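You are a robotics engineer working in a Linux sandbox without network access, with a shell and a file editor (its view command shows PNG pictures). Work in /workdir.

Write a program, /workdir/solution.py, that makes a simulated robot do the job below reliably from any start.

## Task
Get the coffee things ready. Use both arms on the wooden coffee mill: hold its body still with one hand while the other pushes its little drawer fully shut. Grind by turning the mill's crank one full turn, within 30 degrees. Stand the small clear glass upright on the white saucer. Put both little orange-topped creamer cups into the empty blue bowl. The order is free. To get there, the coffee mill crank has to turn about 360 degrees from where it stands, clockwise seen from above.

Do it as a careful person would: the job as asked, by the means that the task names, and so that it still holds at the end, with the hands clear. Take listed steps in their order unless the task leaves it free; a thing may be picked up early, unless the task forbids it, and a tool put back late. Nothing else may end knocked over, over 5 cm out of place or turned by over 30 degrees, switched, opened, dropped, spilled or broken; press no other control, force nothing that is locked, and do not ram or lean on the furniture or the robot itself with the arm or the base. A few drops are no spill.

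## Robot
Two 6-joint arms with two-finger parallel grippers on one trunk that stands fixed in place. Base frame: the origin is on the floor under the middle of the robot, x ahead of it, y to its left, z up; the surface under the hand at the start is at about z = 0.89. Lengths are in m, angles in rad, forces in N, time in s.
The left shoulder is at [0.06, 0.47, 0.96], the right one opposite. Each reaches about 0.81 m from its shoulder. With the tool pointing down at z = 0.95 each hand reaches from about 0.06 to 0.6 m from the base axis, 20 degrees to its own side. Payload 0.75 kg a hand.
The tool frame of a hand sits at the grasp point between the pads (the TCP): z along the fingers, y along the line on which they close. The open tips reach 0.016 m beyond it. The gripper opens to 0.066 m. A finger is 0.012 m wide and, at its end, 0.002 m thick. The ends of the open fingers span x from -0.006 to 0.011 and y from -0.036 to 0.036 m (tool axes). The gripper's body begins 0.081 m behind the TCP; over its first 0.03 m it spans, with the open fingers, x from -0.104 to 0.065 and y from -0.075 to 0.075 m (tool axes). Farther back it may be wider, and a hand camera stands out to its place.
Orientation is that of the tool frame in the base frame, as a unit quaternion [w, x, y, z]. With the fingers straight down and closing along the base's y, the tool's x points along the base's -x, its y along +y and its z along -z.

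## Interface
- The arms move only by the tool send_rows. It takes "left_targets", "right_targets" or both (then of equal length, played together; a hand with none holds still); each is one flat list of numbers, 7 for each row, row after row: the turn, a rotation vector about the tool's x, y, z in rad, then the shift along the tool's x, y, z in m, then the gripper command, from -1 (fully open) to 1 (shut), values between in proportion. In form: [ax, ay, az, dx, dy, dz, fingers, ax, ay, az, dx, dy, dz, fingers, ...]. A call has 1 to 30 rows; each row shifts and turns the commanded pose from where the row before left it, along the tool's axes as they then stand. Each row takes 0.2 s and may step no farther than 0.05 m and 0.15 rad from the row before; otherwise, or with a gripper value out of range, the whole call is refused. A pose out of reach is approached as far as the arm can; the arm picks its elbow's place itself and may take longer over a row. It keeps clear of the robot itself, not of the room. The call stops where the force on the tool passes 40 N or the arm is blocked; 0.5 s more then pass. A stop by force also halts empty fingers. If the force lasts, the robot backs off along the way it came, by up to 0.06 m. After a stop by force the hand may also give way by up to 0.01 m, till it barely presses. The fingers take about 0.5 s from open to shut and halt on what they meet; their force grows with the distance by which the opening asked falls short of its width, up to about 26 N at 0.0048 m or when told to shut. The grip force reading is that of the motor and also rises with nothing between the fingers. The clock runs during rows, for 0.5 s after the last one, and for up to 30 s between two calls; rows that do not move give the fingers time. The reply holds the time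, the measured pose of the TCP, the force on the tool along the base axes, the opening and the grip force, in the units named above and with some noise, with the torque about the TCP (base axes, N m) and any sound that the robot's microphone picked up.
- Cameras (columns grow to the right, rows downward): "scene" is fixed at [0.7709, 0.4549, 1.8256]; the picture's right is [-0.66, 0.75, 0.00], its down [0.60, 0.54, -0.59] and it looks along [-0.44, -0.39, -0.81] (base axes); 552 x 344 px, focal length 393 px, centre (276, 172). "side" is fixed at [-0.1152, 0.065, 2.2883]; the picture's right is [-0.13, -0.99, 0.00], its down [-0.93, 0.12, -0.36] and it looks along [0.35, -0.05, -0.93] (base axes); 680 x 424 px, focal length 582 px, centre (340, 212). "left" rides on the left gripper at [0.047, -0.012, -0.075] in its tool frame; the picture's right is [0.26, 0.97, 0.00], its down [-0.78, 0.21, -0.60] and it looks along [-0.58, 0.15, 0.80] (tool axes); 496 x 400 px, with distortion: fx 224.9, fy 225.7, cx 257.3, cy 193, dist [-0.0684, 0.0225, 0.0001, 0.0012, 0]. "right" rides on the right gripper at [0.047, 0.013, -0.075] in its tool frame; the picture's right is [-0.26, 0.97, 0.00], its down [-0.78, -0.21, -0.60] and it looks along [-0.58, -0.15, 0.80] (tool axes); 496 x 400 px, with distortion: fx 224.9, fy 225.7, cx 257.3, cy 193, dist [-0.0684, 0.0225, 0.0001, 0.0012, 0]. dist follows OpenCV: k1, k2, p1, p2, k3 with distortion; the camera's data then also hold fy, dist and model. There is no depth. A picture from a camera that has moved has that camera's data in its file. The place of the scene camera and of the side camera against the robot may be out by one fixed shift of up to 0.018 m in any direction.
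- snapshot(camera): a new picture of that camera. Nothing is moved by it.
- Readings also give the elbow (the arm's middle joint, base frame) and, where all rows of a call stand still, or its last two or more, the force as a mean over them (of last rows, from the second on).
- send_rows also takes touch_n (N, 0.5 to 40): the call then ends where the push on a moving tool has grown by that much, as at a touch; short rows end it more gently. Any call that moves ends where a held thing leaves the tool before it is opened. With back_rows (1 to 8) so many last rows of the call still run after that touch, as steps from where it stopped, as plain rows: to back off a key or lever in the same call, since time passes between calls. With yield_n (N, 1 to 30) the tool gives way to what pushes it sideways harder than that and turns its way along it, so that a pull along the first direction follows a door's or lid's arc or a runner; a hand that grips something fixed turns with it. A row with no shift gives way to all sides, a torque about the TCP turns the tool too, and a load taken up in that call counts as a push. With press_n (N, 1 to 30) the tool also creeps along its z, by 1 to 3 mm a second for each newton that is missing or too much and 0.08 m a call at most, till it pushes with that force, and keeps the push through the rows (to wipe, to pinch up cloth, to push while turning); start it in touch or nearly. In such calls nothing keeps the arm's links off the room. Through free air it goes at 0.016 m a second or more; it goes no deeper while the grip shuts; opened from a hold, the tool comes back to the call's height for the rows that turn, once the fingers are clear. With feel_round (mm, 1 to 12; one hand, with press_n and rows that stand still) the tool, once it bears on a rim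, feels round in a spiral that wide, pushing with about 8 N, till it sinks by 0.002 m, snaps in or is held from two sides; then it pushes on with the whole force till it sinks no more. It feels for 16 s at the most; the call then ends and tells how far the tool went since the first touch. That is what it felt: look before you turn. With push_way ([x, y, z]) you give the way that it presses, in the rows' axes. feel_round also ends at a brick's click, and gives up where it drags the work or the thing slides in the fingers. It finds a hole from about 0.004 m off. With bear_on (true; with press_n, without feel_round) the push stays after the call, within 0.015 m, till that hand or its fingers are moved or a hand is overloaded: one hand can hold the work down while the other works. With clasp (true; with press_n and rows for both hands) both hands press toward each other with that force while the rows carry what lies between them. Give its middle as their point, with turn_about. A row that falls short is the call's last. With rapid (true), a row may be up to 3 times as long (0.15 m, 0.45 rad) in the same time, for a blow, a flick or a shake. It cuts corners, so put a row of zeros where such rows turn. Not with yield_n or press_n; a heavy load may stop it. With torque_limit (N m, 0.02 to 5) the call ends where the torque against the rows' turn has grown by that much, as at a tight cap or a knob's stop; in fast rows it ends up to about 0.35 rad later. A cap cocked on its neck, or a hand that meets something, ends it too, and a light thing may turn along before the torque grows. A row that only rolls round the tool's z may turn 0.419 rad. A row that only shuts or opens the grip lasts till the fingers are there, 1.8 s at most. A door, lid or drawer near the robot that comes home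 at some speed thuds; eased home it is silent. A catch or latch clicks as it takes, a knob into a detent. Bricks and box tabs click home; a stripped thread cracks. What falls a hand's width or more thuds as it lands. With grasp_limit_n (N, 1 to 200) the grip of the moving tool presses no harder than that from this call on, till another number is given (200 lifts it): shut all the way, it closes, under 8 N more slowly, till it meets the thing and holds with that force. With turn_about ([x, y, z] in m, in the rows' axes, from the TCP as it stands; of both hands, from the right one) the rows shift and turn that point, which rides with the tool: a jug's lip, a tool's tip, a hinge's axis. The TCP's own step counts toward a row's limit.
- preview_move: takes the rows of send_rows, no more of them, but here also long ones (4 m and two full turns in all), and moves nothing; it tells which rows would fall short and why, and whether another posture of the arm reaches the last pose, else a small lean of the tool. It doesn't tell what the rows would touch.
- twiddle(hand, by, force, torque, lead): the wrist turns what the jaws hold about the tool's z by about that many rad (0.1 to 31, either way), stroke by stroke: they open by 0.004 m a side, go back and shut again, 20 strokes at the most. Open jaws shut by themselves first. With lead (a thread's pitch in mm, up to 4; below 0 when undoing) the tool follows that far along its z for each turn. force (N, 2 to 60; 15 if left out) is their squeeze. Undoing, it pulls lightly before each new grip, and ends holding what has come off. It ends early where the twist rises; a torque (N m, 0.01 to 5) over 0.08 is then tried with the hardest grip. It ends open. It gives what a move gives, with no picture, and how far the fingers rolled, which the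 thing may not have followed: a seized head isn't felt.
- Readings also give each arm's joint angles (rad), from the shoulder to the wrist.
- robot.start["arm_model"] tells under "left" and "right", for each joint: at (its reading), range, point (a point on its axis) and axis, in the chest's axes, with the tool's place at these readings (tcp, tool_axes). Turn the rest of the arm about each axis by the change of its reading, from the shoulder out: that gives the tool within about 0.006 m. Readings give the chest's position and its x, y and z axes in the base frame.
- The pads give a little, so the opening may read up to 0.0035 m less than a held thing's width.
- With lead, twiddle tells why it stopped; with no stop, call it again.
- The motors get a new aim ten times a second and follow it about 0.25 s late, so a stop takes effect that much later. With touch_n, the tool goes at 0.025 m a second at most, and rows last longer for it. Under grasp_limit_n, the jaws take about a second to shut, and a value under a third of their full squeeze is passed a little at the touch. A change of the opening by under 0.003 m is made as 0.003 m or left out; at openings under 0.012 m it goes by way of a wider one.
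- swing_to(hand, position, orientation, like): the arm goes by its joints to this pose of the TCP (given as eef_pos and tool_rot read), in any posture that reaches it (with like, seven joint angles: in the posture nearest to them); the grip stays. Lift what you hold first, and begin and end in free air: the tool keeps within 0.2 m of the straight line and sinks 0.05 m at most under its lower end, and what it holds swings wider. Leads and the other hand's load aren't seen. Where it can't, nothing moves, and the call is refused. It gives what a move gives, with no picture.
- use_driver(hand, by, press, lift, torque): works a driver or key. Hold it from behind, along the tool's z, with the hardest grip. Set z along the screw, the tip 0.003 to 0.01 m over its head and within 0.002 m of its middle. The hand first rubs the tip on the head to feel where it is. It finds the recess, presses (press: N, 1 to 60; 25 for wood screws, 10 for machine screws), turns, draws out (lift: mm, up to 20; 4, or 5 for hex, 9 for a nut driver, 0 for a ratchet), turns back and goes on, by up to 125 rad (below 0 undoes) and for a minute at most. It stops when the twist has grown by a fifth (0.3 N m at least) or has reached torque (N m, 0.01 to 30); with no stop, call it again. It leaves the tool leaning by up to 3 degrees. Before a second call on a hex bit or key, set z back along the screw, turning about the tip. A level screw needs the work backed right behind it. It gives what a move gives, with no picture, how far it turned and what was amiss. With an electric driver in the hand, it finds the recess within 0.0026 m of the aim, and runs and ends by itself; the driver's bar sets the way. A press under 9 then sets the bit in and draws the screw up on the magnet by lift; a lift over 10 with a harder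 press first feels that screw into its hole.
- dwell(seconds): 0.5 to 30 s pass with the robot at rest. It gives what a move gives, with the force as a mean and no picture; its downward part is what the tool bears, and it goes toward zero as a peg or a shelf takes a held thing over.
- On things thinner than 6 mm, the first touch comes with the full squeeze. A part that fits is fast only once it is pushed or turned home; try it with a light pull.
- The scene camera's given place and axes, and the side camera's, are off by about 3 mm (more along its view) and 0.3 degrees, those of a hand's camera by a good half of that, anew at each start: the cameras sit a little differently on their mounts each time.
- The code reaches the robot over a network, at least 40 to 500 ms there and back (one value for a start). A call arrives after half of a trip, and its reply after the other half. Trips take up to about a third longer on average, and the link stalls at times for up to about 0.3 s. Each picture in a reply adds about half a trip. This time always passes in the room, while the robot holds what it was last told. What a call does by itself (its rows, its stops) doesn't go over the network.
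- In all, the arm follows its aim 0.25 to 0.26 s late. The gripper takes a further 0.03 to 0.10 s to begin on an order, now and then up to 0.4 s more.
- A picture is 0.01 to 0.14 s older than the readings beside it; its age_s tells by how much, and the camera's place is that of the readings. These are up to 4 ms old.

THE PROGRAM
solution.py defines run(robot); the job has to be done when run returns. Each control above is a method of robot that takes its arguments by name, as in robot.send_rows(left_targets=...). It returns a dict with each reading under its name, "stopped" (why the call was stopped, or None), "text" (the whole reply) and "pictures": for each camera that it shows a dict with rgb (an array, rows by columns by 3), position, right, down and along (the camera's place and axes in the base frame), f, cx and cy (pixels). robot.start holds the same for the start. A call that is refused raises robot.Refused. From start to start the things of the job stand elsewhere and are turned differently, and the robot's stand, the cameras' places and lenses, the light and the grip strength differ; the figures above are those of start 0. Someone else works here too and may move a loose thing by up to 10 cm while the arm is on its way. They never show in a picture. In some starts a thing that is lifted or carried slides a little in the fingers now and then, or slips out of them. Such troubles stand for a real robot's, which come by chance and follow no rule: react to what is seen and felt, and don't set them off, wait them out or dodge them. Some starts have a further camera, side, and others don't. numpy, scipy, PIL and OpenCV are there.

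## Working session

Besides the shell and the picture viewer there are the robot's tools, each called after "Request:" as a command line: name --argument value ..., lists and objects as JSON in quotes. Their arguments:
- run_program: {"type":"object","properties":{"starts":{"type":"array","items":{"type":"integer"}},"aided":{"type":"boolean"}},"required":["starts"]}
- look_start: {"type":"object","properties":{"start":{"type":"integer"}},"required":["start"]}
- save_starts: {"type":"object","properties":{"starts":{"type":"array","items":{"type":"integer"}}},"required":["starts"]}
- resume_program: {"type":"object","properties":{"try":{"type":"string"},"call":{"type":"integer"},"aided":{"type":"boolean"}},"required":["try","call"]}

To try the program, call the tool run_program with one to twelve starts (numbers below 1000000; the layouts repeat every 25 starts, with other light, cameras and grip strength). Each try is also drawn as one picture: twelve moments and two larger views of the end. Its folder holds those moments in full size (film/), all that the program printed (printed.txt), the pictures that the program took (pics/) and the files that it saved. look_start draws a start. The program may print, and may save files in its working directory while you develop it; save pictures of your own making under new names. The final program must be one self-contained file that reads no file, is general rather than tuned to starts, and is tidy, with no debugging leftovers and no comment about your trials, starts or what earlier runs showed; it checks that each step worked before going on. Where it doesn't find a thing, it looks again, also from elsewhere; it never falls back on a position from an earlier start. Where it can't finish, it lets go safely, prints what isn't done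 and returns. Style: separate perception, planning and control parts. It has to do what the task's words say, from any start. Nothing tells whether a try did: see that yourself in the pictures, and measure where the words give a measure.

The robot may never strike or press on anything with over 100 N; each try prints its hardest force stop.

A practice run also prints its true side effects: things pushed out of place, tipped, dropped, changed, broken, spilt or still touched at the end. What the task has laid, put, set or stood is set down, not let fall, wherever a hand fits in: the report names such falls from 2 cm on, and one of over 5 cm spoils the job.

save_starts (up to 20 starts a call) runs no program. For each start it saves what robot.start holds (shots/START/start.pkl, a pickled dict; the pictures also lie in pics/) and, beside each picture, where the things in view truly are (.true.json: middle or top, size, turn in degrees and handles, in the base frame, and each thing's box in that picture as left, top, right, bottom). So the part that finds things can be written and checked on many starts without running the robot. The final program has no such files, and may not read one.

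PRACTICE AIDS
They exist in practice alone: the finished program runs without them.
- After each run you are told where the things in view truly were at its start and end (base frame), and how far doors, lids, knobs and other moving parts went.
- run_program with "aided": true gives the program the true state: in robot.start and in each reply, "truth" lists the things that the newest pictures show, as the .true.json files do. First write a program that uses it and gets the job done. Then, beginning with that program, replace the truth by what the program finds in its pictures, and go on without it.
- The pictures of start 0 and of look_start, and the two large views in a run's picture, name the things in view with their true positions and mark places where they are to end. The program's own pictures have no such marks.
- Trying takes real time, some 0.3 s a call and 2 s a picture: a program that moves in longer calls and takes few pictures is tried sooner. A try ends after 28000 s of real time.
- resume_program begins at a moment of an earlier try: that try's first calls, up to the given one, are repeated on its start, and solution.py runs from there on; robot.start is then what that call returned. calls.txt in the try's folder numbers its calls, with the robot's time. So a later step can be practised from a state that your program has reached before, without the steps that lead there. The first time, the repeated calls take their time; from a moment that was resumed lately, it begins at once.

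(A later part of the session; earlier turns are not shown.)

Request:
run_program --starts '[60,61,62,63,64,65,66,67,68,69,70,71]'

```text
start 60: the program ran to its end; ended at 407 s after 258 calls; force stops 0; side effects: none; picture: runs/032_start60/film.png
truly, at the start (base frame, m): hand coffee mill middle [0.45, 0.002, 0.981], turned -150.0 degrees; coffee mill drawer middle [0.416, 0.061, 0.924], slid to 0.06 (shut 0.0, open 0.08); coffee mill crank middle [0.4, -0.027, 1.103], turned to -0.0 degrees (shut 0.0, open 360.0); small glass middle [0.354, -0.34, 0.935], turned 132.0 degrees; saucer middle [0.512, -0.207, 0.902], turned -16.0 degrees; creamer cup middle [0.542, 0.373, 0.911], turned -132.0 degrees; cereal bowl middle [0.694, 0.235, 0.92], turned -12.0 degrees; creamer cup middle [0.376, 0.302, 0.911], turned 132.0 degrees; basting brush middle [0.565, -0.436, 0.897], turned 90.0 degrees; oil dish middle [0.565, -0.61, 0.908], turned 90.0 degrees
truly, at the end (base frame, m): hand coffee mill middle [0.45, 0.004, 0.981], turned -150.0 degrees; coffee mill drawer middle [0.446, 0.01, 0.924], slid to 0.0 (shut 0.0, open 0.08); coffee mill crank middle [0.4, -0.025, 1.103], turned to 359.8 degrees (shut 0.0, open 360.0); small glass middle [0.514, -0.209, 0.94], turned 123.0 degrees; saucer middle [0.512, -0.207, 0.902], turned -16.0 degrees; creamer cup middle [0.672, 0.242, 0.925], turned -152.0 degrees; cereal bowl middle [0.694, 0.235, 0.92], turned -12.0 degrees; creamer cup middle [0.714, 0.231, 0.92], turned 158.0 degrees; basting brush middle [0.565, -0.436, 0.897], turned 90.0 degrees; oil dish middle [0.565, -0.61, 0.908], turned 90.0 degrees
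truly, parts that move: coffee mill drawer slides from 0 (shut) to 80 (open) mm: 60 at the start, -0 to 60 on the way, 0 at the end; coffee mill crank turns from 0 (shut) to 360 (open) degrees: -0 at the start, -0.6 to 359.8 on the way, 359.8 at the end; thermometer button slides from 0 (shut) to 4 (open) mm: -0 at the start, -0 to -0 on the way, -0 at the end; kitchen scale tare button slides from 0 (shut) to 2 (open) mm: -0 at the start, -0 to -0 on the way, -0 at the end

start 61: the program ran to its end; ended at 386 s after 275 calls; force stops 0; side effects: none; picture: runs/032_start61/film.png
truly, at the start (base frame, m): hand coffee mill middle [0.549, -0.05, 0.981], turned -150.0 degrees; coffee mill drawer middle [0.515, 0.009, 0.924], slid to 0.06 (shut 0.0, open 0.08); coffee mill crank middle [0.499, -0.079, 1.103], turned to -0.0 degrees (shut 0.0, open 360.0); small glass middle [0.427, -0.251, 0.935], turned 56.0 degrees; saucer middle [0.626, -0.267, 0.902], turned 174.0 degrees; creamer cup middle [0.647, 0.324, 0.911], turned -63.0 degrees; cereal bowl middle [0.738, 0.152, 0.92], turned -178.0 degrees; creamer cup middle [0.405, 0.307, 0.911], turned -29.0 degrees; basting brush middle [0.565, -0.536, 0.897], turned 90.0 degrees; oil dish middle [0.565, -0.71, 0.908], turned 90.0 degrees
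truly, at the end (base frame, m): hand coffee mill middle [0.548, -0.051, 0.981], turned -151.0 degrees; coffee mill drawer middle [0.544, -0.044, 0.924], slid to 0.0 (shut 0.0, open 0.08); coffee mill crank middle [0.501, -0.083, 1.103], turned to 354.6 degrees (shut 0.0, open 360.0); small glass middle [0.627, -0.265, 0.94], turned 61.0 degrees; saucer middle [0.626, -0.267, 0.902], turned 174.0 degrees; creamer cup middle [0.754, 0.149, 0.919], turned -76.0 degrees; cereal bowl middle [0.737, 0.152, 0.92], turned -177.0 degrees; creamer cup middle [0.71, 0.157, 0.93], turned 16.0 degrees; basting brush middle [0.565, -0.536, 0.897], turned 90.0 degrees; oil dish middle [0.565, -0.71, 0.908], turned 90.0 degrees
truly, parts that move: coffee mill drawer slides from 0 (shut) to 80 (open) mm: 60 at the start, -0 to 60 on the way, 0 at the end; coffee mill crank turns from 0 (shut) to 360 (open) degrees: -0 at the start, -0.4 to 354.6 on the way, 354.6 at the end; thermometer button slides from 0 (shut) to 4 (open) mm: -0 at the start, -0 to -0 on the way, -0 at the end; kitchen scale tare button slides from 0 (shut) to 2 (open) mm: -0 at the start, -0 to -0 on the way, -0 at the end; churn paddle turns from 0 (shut) to 360 (open) degrees: -0 at the start, -0 to -0 on the way, -0 at the end; butter churn lid turns from 0 (shut) to 100 (open) degrees: -0 at the start, -0 to -0 on the way, -0 at the end; butter churn crank turns from 0 (shut) to 360 (open) degrees: -0 at the start, -0 to -0 on the way, -0 at the end

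start 62: the program ran to its end; ended at 407 s after 259 calls; force stops 0; side effects: none; picture: runs/032_start62/film.png
truly, at the start (base frame, m): hand coffee mill middle [0.45, 0.022, 0.981], turned -150.0 degrees; coffee mill drawer middle [0.416, 0.081, 0.924], slid to 0.06 (shut 0.0, open 0.08); coffee mill crank middle [0.4, -0.007, 1.103], turned to -0.0 degrees (shut 0.0, open 360.0); small glass middle [0.401, -0.282, 0.935], turned -159.0 degrees; saucer middle [0.55, -0.178, 0.902], turned -90.0 degrees; creamer cup middle [0.404, 0.313, 0.911], turned 175.0 degrees; cereal bowl middle [0.643, 0.142, 0.92], turned -177.0 degrees; creamer cup middle [0.307, 0.198, 0.911], turned 36.0 degrees; basting brush middle [0.565, -0.636, 0.897], turned 90.0 degrees
truly, at the end (base frame, m): hand coffee mill middle [0.45, 0.021, 0.981], turned -150.0 degrees; coffee mill drawer middle [0.446, 0.028, 0.924], slid to 0.0 (shut 0.0, open 0.08); coffee mill crank middle [0.401, -0.008, 1.103], turned to 360.1 degrees (shut 0.0, open 360.0); small glass middle [0.55, -0.176, 0.94], turned 173.0 degrees; saucer middle [0.55, -0.178, 0.902], turned -90.0 degrees; creamer cup middle [0.66, 0.134, 0.921], turned -168.0 degrees; cereal bowl middle [0.641, 0.142, 0.92], turned -175.0 degrees; creamer cup middle [0.624, 0.157, 0.925], turned 47.0 degrees; basting brush middle [0.565, -0.636, 0.897], turned 90.0 degrees
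truly, parts that move: coffee mill drawer slides from 0 (shut) to 80 (open) mm: 60 at the start, -0 to 60 on the way, 0 at the end; coffee mill crank turns from 0 (shut) to 360 (open) degrees: -0 at the start, -0 to 360.1 on the way, 360.1 at the end; thermometer button slides from 0 (shut) to 4 (open) mm: -0 at the start, -0 to -0 on the way, -0 at the end; kitchen scale tare button slides from 0 (shut) to 2 (open) mm: -0 at the start, -0 to -0 on the way, -0 at the end

start 63: the program ran to its end; ended at 348 s after 251 calls; force stops 0; side effects: none; picture: runs/032_start63/film.png
truly, at the start (base frame, m): hand coffee mill middle [0.45, -0.089, 0.981], turned -150.0 degrees; coffee mill drawer middle [0.416, -0.03, 0.924], slid to 0.06 (shut 0.0, open 0.08); coffee mill crank middle [0.4, -0.118, 1.103], turned to -0.0 degrees (shut 0.0, open 360.0); small glass middle [0.285, -0.358, 0.935], turned 56.0 degrees; saucer middle [0.498, -0.296, 0.902], turned 5.0 degrees; creamer cup middle [0.389, 0.182, 0.911], turned 11.0 degrees; cereal bowl middle [0.57, 0.144, 0.92], turned 101.0 degrees; creamer cup middle [0.296, 0.169, 0.911], turned 97.0 degrees; basting brush middle [0.565, -0.486, 0.897], turned 90.0 degrees; oil dish middle [0.565, -0.66, 0.908], turned 90.0 degrees; coffee mill hopper middle [0.45, -0.089, 1.011], turned 90.0 degrees
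truly, at the end (base frame, m): hand coffee mill middle [0.451, -0.088, 0.981], turned -151.0 degrees; coffee mill drawer middle [0.447, -0.081, 0.924], slid to 0.0 (shut 0.0, open 0.08); coffee mill crank middle [0.4, -0.114, 1.103], turned to 362.8 degrees (shut 0.0, open 360.0); small glass middle [0.496, -0.304, 0.94], turned 91.0 degrees; saucer middle [0.498, -0.296, 0.902], turned 5.0 degrees; creamer cup middle [0.587, 0.132, 0.92], turned 8.0 degrees; cereal bowl middle [0.57, 0.144, 0.92], turned 101.0 degrees; creamer cup middle [0.551, 0.156, 0.925], turned 117.0 degrees; basting brush middle [0.565, -0.486, 0.897], turned 90.0 degrees; oil dish middle [0.565, -0.66, 0.908], turned 90.0 degrees; coffee mill hopper middle [0.451, -0.088, 1.011], turned 90.0 degrees
truly, parts that move: coffee mill drawer slides from 0 (shut) to 80 (open) mm: 60 at the start, -0 to 60 on the way, 0 at the end; coffee mill crank turns from 0 (shut) to 360 (open) degrees: -0 at the start, -0.4 to 362.8 on the way, 362.8 at the end; thermometer button slides from 0 (shut) to 4 (open) mm: -0 at the start, -0 to -0 on the way, -0 at the end; kitchen scale tare button slides from 0 (shut) to 2 (open) mm: -0 at the start, -0 to -0 on the way, -0 at the end

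start 64: the program ran to its end; ended at 394 s after 258 calls; force stops 0; side effects: none; picture: runs/032_start64/film.png
truly, at the start (base frame, m): hand coffee mill middle [0.49, 0.0, 0.981], turned -150.0 degrees; coffee mill drawer middle [0.456, 0.059, 0.924], slid to 0.06 (shut 0.0, open 0.08); coffee mill crank middle [0.44, -0.029, 1.103], turned to -0.0 degrees (shut 0.0, open 360.0); small glass middle [0.437, -0.313, 0.935], turned 94.0 degrees; saucer middle [0.556, -0.283, 0.902], turned 3.0 degrees; creamer cup middle [0.403, 0.166, 0.911], turned -73.0 degrees; cereal bowl middle [0.562, 0.23, 0.92], turned 40.0 degrees; creamer cup middle [0.336, 0.315, 0.911], turned -123.0 degrees; basting brush middle [0.565, -0.486, 0.897], turned 90.0 degrees; oil dish middle [0.565, -0.66, 0.908], turned 90.0 degrees
truly, at the end (base frame, m): hand coffee mill middle [0.489, -0.001, 0.981], turned -151.0 degrees; coffee mill drawer middle [0.485, 0.006, 0.924], slid to 0.0 (shut 0.0, open 0.08); coffee mill crank middle [0.441, -0.033, 1.103], turned to 354.9 degrees (shut 0.0, open 360.0); small glass middle [0.556, -0.278, 0.94], turned 91.0 degrees; saucer middle [0.556, -0.283, 0.902], turned 3.0 degrees; creamer cup middle [0.579, 0.221, 0.921], turned -37.0 degrees; cereal bowl middle [0.562, 0.23, 0.92], turned 40.0 degrees; creamer cup middle [0.541, 0.241, 0.928], turned -117.0 degrees; basting brush middle [0.565, -0.486, 0.897], turned 90.0 degrees; oil dish middle [0.565, -0.66, 0.908], turned 90.0 degrees
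truly, parts that move: coffee mill drawer slides from 0 (shut) to 80 (open) mm: 60 at the start, -0 to 60 on the way, 0 at the end; coffee mill crank turns from 0 (shut) to 360 (open) degrees: -0 at the start, -0.5 to 354.9 on the way, 354.9 at the end; thermometer button slides from 0 (shut) to 4 (open) mm: -0 at the start, -0 to -0 on the way, -0 at the end; kitchen scale tare button slides from 0 (shut) to 2 (open) mm: -0 at the start, -0 to -0 on the way, -0 at the end; churn paddle turns from 0 (shut) to 360 (open) degrees: -0 at the start, -0 to -0 on the way, -0 at the end

start 65: the program ran to its end; ended at 370 s after 248 calls; force stops 0; side effects: none; picture: runs/032_start65/film.png
truly, at the start (base frame, m): hand coffee mill middle [0.5, 0.059, 0.981], turned -150.0 degrees; coffee mill drawer middle [0.466, 0.118, 0.924], slid to 0.06 (shut 0.0, open 0.08); coffee mill crank middle [0.45, 0.03, 1.103], turned to -0.0 degrees (shut 0.0, open 360.0); small glass middle [0.462, -0.314, 0.935], turned -39.0 degrees; saucer middle [0.55, -0.16, 0.902], turned 8.0 degrees; creamer cup middle [0.531, 0.278, 0.911], turned 112.0 degrees; cereal bowl middle [0.66, 0.318, 0.92], turned 173.0 degrees; creamer cup middle [0.416, 0.265, 0.911], turned 19.0 degrees; coffee mill hopper middle [0.5, 0.059, 1.011], turned 90.0 degrees; basting brush middle [0.615, -0.586, 0.897], turned 90.0 degrees
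truly, at the end (base frame, m): hand coffee mill middle [0.497, 0.061, 0.981], turned -151.0 degrees; coffee mill drawer middle [0.493, 0.068, 0.924], slid to 0.0 (shut 0.0, open 0.08); coffee mill crank middle [0.451, 0.027, 1.103], turned to 351.9 degrees (shut 0.0, open 360.0); small glass middle [0.555, -0.164, 0.94], turned -32.0 degrees; saucer middle [0.55, -0.16, 0.902], turned 8.0 degrees; creamer cup middle [0.68, 0.314, 0.921], turned 122.0 degrees; cereal bowl middle [0.66, 0.318, 0.92], turned 173.0 degrees; creamer cup middle [0.638, 0.322, 0.925], turned 33.0 degrees; basting brush middle [0.615, -0.586, 0.897], turned 90.0 degrees
truly, parts that move: coffee mill drawer slides from 0 (shut) to 80 (open) mm: 60 at the start, -0 to 60 on the way, 0 at the end; coffee mill crank turns from 0 (shut) to 360 (open) degrees: -0 at the start, -0.2 to 351.9 on the way, 351.9 at the end; thermometer button slides from 0 (shut) to 4 (open) mm: -0 at the start, -0 to -0 on the way, -0 at the end; kitchen scale tare button slides from 0 (shut) to 2 (open) mm: -0 at the start, -0 to -0 on the way, -0 at the end

start 66: the program ran to its end; ended at 410 s after 249 calls; force stops 0; side effects: none; picture: runs/032_start66/film.png
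truly, at the start (base frame, m): hand coffee mill middle [0.412, -0.05, 0.981], turned -150.0 degrees; coffee mill drawer middle [0.378, 0.009, 0.924], slid to 0.06 (shut 0.0, open 0.08); coffee mill crank middle [0.362, -0.079, 1.103], turned to -0.0 degrees (shut 0.0, open 360.0); small glass middle [0.313, -0.211, 0.935], turned -31.0 degrees; saucer middle [0.469, -0.274, 0.902], turned -114.0 degrees; creamer cup middle [0.386, 0.137, 0.911], turned 110.0 degrees; cereal bowl middle [0.66, 0.068, 0.92], turned -44.0 degrees; creamer cup middle [0.29, 0.141, 0.911], turned 70.0 degrees; basting brush middle [0.565, -0.536, 0.897], turned 90.0 degrees; oil dish middle [0.565, -0.71, 0.908], turned 90.0 degrees
truly, at the end (base frame, m): hand coffee mill middle [0.415, -0.048, 0.981], turned -149.0 degrees; coffee mill drawer middle [0.41, -0.042, 0.924], slid to 0.0 (shut 0.0, open 0.08); coffee mill crank middle [0.372, -0.087, 1.103], turned to 349.1 degrees (shut 0.0, open 360.0); small glass middle [0.469, -0.275, 0.94], turned -49.0 degrees; saucer middle [0.469, -0.274, 0.902], turned -114.0 degrees; creamer cup middle [0.674, 0.055, 0.92], turned 122.0 degrees; cereal bowl middle [0.66, 0.068, 0.92], turned -44.0 degrees; creamer cup middle [0.639, 0.081, 0.927], turned 119.0 degrees; basting brush middle [0.565, -0.536, 0.897], turned 90.0 degrees; oil dish middle [0.565, -0.71, 0.908], turned 90.0 degrees
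truly, parts that move: coffee mill drawer slides from 0 (shut) to 80 (open) mm: 60 at the start, -0 to 60 on the way, 0 at the end; coffee mill crank turns from 0 (shut) to 360 (open) degrees: -0 at the start, -1.1 to 349.1 on the way, 349.1 at the end; thermometer button slides from 0 (shut) to 4 (open) mm: -0 at the start, -0 to -0 on the way, -0 at the end; kitchen scale tare button slides from 0 (shut) to 2 (open) mm: -0 at the start, -0 to -0 on the way, -0 at the end

start 67: the program ran to its end; ended at 380 s after 264 calls; force stops 0; side effects: none; picture: runs/032_start67/film.png
truly, at the start (base frame, m): hand coffee mill middle [0.45, -0.012, 0.981], turned -150.0 degrees; coffee mill drawer middle [0.416, 0.047, 0.924], slid to 0.06 (shut 0.0, open 0.08); coffee mill crank middle [0.4, -0.041, 1.103], turned to -0.0 degrees (shut 0.0, open 360.0); small glass middle [0.328, -0.203, 0.935], turned 88.0 degrees; saucer middle [0.52, -0.3, 0.902], turned 76.0 degrees; creamer cup middle [0.553, 0.281, 0.911], turned -66.0 degrees; cereal bowl middle [0.693, 0.081, 0.92], turned 70.0 degrees; creamer cup middle [0.314, 0.152, 0.911], turned -67.0 degrees; basting brush middle [0.565, -0.536, 0.897], turned 90.0 degrees; oil dish middle [0.565, -0.71, 0.908], turned 90.0 degrees
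truly, at the end (base frame, m): hand coffee mill middle [0.45, -0.012, 0.981], turned -150.0 degrees; coffee mill drawer middle [0.446, -0.005, 0.924], slid to 0.0 (shut 0.0, open 0.08); coffee mill crank middle [0.402, -0.042, 1.103], turned to 358.5 degrees (shut 0.0, open 360.0); small glass middle [0.517, -0.303, 0.94], turned 63.0 degrees; saucer middle [0.52, -0.3, 0.902], turned 76.0 degrees; creamer cup middle [0.706, 0.071, 0.918], turned -58.0 degrees; cereal bowl middle [0.693, 0.081, 0.92], turned 69.0 degrees; creamer cup middle [0.668, 0.093, 0.929], turned -21.0 degrees; basting brush middle [0.565, -0.536, 0.897], turned 90.0 degrees; oil dish middle [0.565, -0.71, 0.908], turned 90.0 degrees
truly, parts that move: coffee mill drawer slides from 0 (shut) to 80 (open) mm: 60 at the start, -0 to 60 on the way, 0 at the end; coffee mill crank turns from 0 (shut) to 360 (open) degrees: -0 at the start, -0.5 to 358.5 on the way, 358.5 at the end; thermometer button slides from 0 (shut) to 4 (open) mm: -0 at the start, -0 to -0 on the way, -0 at the end; kitchen scale tare button slides from 0 (shut) to 2 (open) mm: -0 at the start, -0 to -0 on the way, -0 at the end

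start 68: the program ran to its end; ended at 378 s after 245 calls; force stops 0; side effects: none; picture: runs/032_start68/film.png
truly, at the start (base frame, m): hand coffee mill middle [0.5, -0.052, 0.981], turned -150.0 degrees; coffee mill drawer middle [0.466, 0.007, 0.924], slid to 0.06 (shut 0.0, open 0.08); coffee mill crank middle [0.45, -0.081, 1.103], turned to -0.0 degrees (shut 0.0, open 360.0); small glass middle [0.401, -0.305, 0.935], turned 0.0 degrees; saucer middle [0.568, -0.271, 0.902], turned -83.0 degrees; creamer cup middle [0.482, 0.134, 0.911], turned -82.0 degrees; cereal bowl middle [0.647, 0.201, 0.92], turned -84.0 degrees; creamer cup middle [0.403, 0.154, 0.911], turned 139.0 degrees
truly, at the end (base frame, m): hand coffee mill middle [0.501, -0.054, 0.981], turned -150.0 degrees; coffee mill drawer middle [0.497, -0.047, 0.924], slid to 0.0 (shut 0.0, open 0.08); coffee mill crank middle [0.453, -0.085, 1.103], turned to 356.5 degrees (shut 0.0, open 360.0); small glass middle [0.568, -0.268, 0.94], turned -5.0 degrees; saucer middle [0.568, -0.271, 0.902], turned -83.0 degrees; creamer cup middle [0.629, 0.213, 0.925], turned -40.0 degrees; cereal bowl middle [0.647, 0.201, 0.92], turned -84.0 degrees; creamer cup middle [0.665, 0.19, 0.921], turned 158.0 degrees
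truly, parts that move: coffee mill drawer slides from 0 (shut) to 80 (open) mm: 60 at the start, -0 to 60 on the way, 0 at the end; coffee mill crank turns from 0 (shut) to 360 (open) degrees: -0 at the start, -0.1 to 356.5 on the way, 356.5 at the end; thermometer button slides from 0 (shut) to 4 (open) mm: -0 at the start, -0 to -0 on the way, -0 at the end; kitchen scale tare button slides from 0 (shut) to 2 (open) mm: -0 at the start, -0 to -0 on the way, -0 at the end

start 69: the program ran to its end; ended at 391 s after 257 calls; force stops 0; side effects: none; picture: runs/032_start69/film.png
truly, at the start (base frame, m): hand coffee mill middle [0.5, 0.018, 0.981], turned -150.0 degrees; coffee mill drawer middle [0.466, 0.077, 0.924], slid to 0.06 (shut 0.0, open 0.08); coffee mill crank middle [0.45, -0.011, 1.103], turned to -0.0 degrees (shut 0.0, open 360.0); small glass middle [0.476, -0.272, 0.935], turned 160.0 degrees; saucer middle [0.6, -0.182, 0.902], turned -90.0 degrees; creamer cup middle [0.554, 0.4, 0.911], turned 60.0 degrees; cereal bowl middle [0.622, 0.245, 0.92], turned -140.0 degrees; creamer cup middle [0.443, 0.394, 0.911], turned -166.0 degrees; basting brush middle [0.615, -0.536, 0.897], turned 90.0 degrees
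truly, at the end (base frame, m): hand coffee mill middle [0.499, 0.018, 0.981], turned -151.0 degrees; coffee mill drawer middle [0.495, 0.024, 0.924], slid to 0.0 (shut 0.0, open 0.08); coffee mill crank middle [0.451, -0.013, 1.103], turned to 357.4 degrees (shut 0.0, open 360.0); small glass middle [0.6, -0.182, 0.94], turned 164.0 degrees; saucer middle [0.6, -0.182, 0.902], turned -90.0 degrees; creamer cup middle [0.642, 0.239, 0.921], turned 57.0 degrees; cereal bowl middle [0.622, 0.245, 0.92], turned -140.0 degrees; creamer cup middle [0.602, 0.254, 0.926], turned -177.0 degrees; basting brush middle [0.615, -0.536, 0.897], turned 90.0 degrees
truly, parts that move: coffee mill drawer slides from 0 (shut) to 80 (open) mm: 60 at the start, -0 to 60 on the way, 0 at the end; coffee mill crank turns from 0 (shut) to 360 (open) degrees: -0 at the start, -0 to 357.4 on the way, 357.4 at the end; thermometer button slides from 0 (shut) to 4 (open) mm: -0 at the start, -0 to -0 on the way, -0 at the end; kitchen scale tare button slides from 0 (shut) to 2 (open) mm: -0 at the start, -0 to -0 on the way, -0 at the end

start 70: the program ran to its end; ended at 437 s after 266 calls; force stops 0; side effects: none; picture: runs/032_start70/film.png
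truly, at the start (base frame, m): hand coffee mill middle [0.45, 0.026, 0.981], turned -150.0 degrees; coffee mill drawer middle [0.416, 0.085, 0.924], slid to 0.06 (shut 0.0, open 0.08); coffee mill crank middle [0.4, -0.003, 1.103], turned to -0.0 degrees (shut 0.0, open 360.0); small glass middle [0.304, -0.195, 0.935], turned 19.0 degrees; saucer middle [0.522, -0.155, 0.902], turned -89.0 degrees; creamer cup middle [0.391, 0.321, 0.911], turned 17.0 degrees; cereal bowl middle [0.554, 0.226, 0.92], turned -72.0 degrees; creamer cup middle [0.288, 0.17, 0.911], turned -21.0 degrees; basting brush middle [0.565, -0.636, 0.897], turned 90.0 degrees
truly, at the end (base frame, m): hand coffee mill middle [0.45, 0.027, 0.981], turned -150.0 degrees; coffee mill drawer middle [0.446, 0.034, 0.924], slid to 0.0 (shut 0.0, open 0.08); coffee mill crank middle [0.401, -0.002, 1.103], turned to 359.9 degrees (shut 0.0, open 360.0); small glass middle [0.523, -0.155, 0.94], turned 4.0 degrees; saucer middle [0.522, -0.155, 0.902], turned -89.0 degrees; creamer cup middle [0.536, 0.236, 0.924], turned -42.0 degrees; cereal bowl middle [0.554, 0.226, 0.92], turned -72.0 degrees; creamer cup middle [0.574, 0.215, 0.922], turned -66.0 degrees; basting brush middle [0.565, -0.636, 0.897], turned 90.0 degrees
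truly, parts that move: coffee mill drawer slides from 0 (shut) to 80 (open) mm: 60 at the start, -0 to 60 on the way, 0 at the end; coffee mill crank turns from 0 (shut) to 360 (open) degrees: -0 at the start, -1.8 to 359.9 on the way, 359.9 at the end; thermometer button slides from 0 (shut) to 4 (open) mm: -0 at the start, -0 to -0 on the way, -0 at the end; kitchen scale tare button slides from 0 (shut) to 2 (open) mm: -0 at the start, -0 to -0 on the way, -0 at the end
Setback: the creamer cup is no longer in front of the hand

start 71: the program ran to its end; ended at 373 s after 260 calls; force stops 0; side effects: none; picture: runs/032_start71/film.png
truly, at the start (base frame, m): hand coffee mill middle [0.5, -0.027, 0.981], turned -150.0 degrees; coffee mill drawer middle [0.466, 0.032, 0.924], slid to 0.06 (shut 0.0, open 0.08); coffee mill crank middle [0.45, -0.056, 1.103], turned to -0.0 degrees (shut 0.0, open 360.0); small glass middle [0.421, -0.307, 0.935], turned -162.0 degrees; saucer middle [0.566, -0.232, 0.902], turned 87.0 degrees; creamer cup middle [0.55, 0.34, 0.911], turned -108.0 degrees; cereal bowl middle [0.64, 0.183, 0.92], turned -144.0 degrees; creamer cup middle [0.419, 0.29, 0.911], turned 65.0 degrees; basting brush middle [0.615, -0.586, 0.897], turned 90.0 degrees
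truly, at the end (base frame, m): hand coffee mill middle [0.499, -0.027, 0.981], turned -150.0 degrees; coffee mill drawer middle [0.496, -0.02, 0.924], slid to 0.0 (shut 0.0, open 0.08); coffee mill crank middle [0.45, -0.056, 1.103], turned to 360.0 degrees (shut 0.0, open 360.0); small glass middle [0.567, -0.23, 0.94], turned -163.0 degrees; saucer middle [0.566, -0.232, 0.902], turned 86.0 degrees; creamer cup middle [0.659, 0.175, 0.921], turned -128.0 degrees; cereal bowl middle [0.64, 0.183, 0.92], turned -145.0 degrees; creamer cup middle [0.621, 0.194, 0.926], turned 65.0 degrees; basting brush middle [0.615, -0.586, 0.897], turned 90.0 degrees
truly, parts that move: coffee mill drawer slides from 0 (shut) to 80 (open) mm: 60 at the start, -0 to 60 on the way, 0 at the end; coffee mill crank turns from 0 (shut) to 360 (open) degrees: -0 at the start, -0.2 to 360 on the way, 360 at the end; thermometer button slides from 0 (shut) to 4 (open) mm: -0 at the start, -0 to -0 on the way, -0 at the end; kitchen scale tare button slides from 0 (shut) to 2 (open) mm: -0 at the start, -0 to -0 on the way, -0 at the end
```

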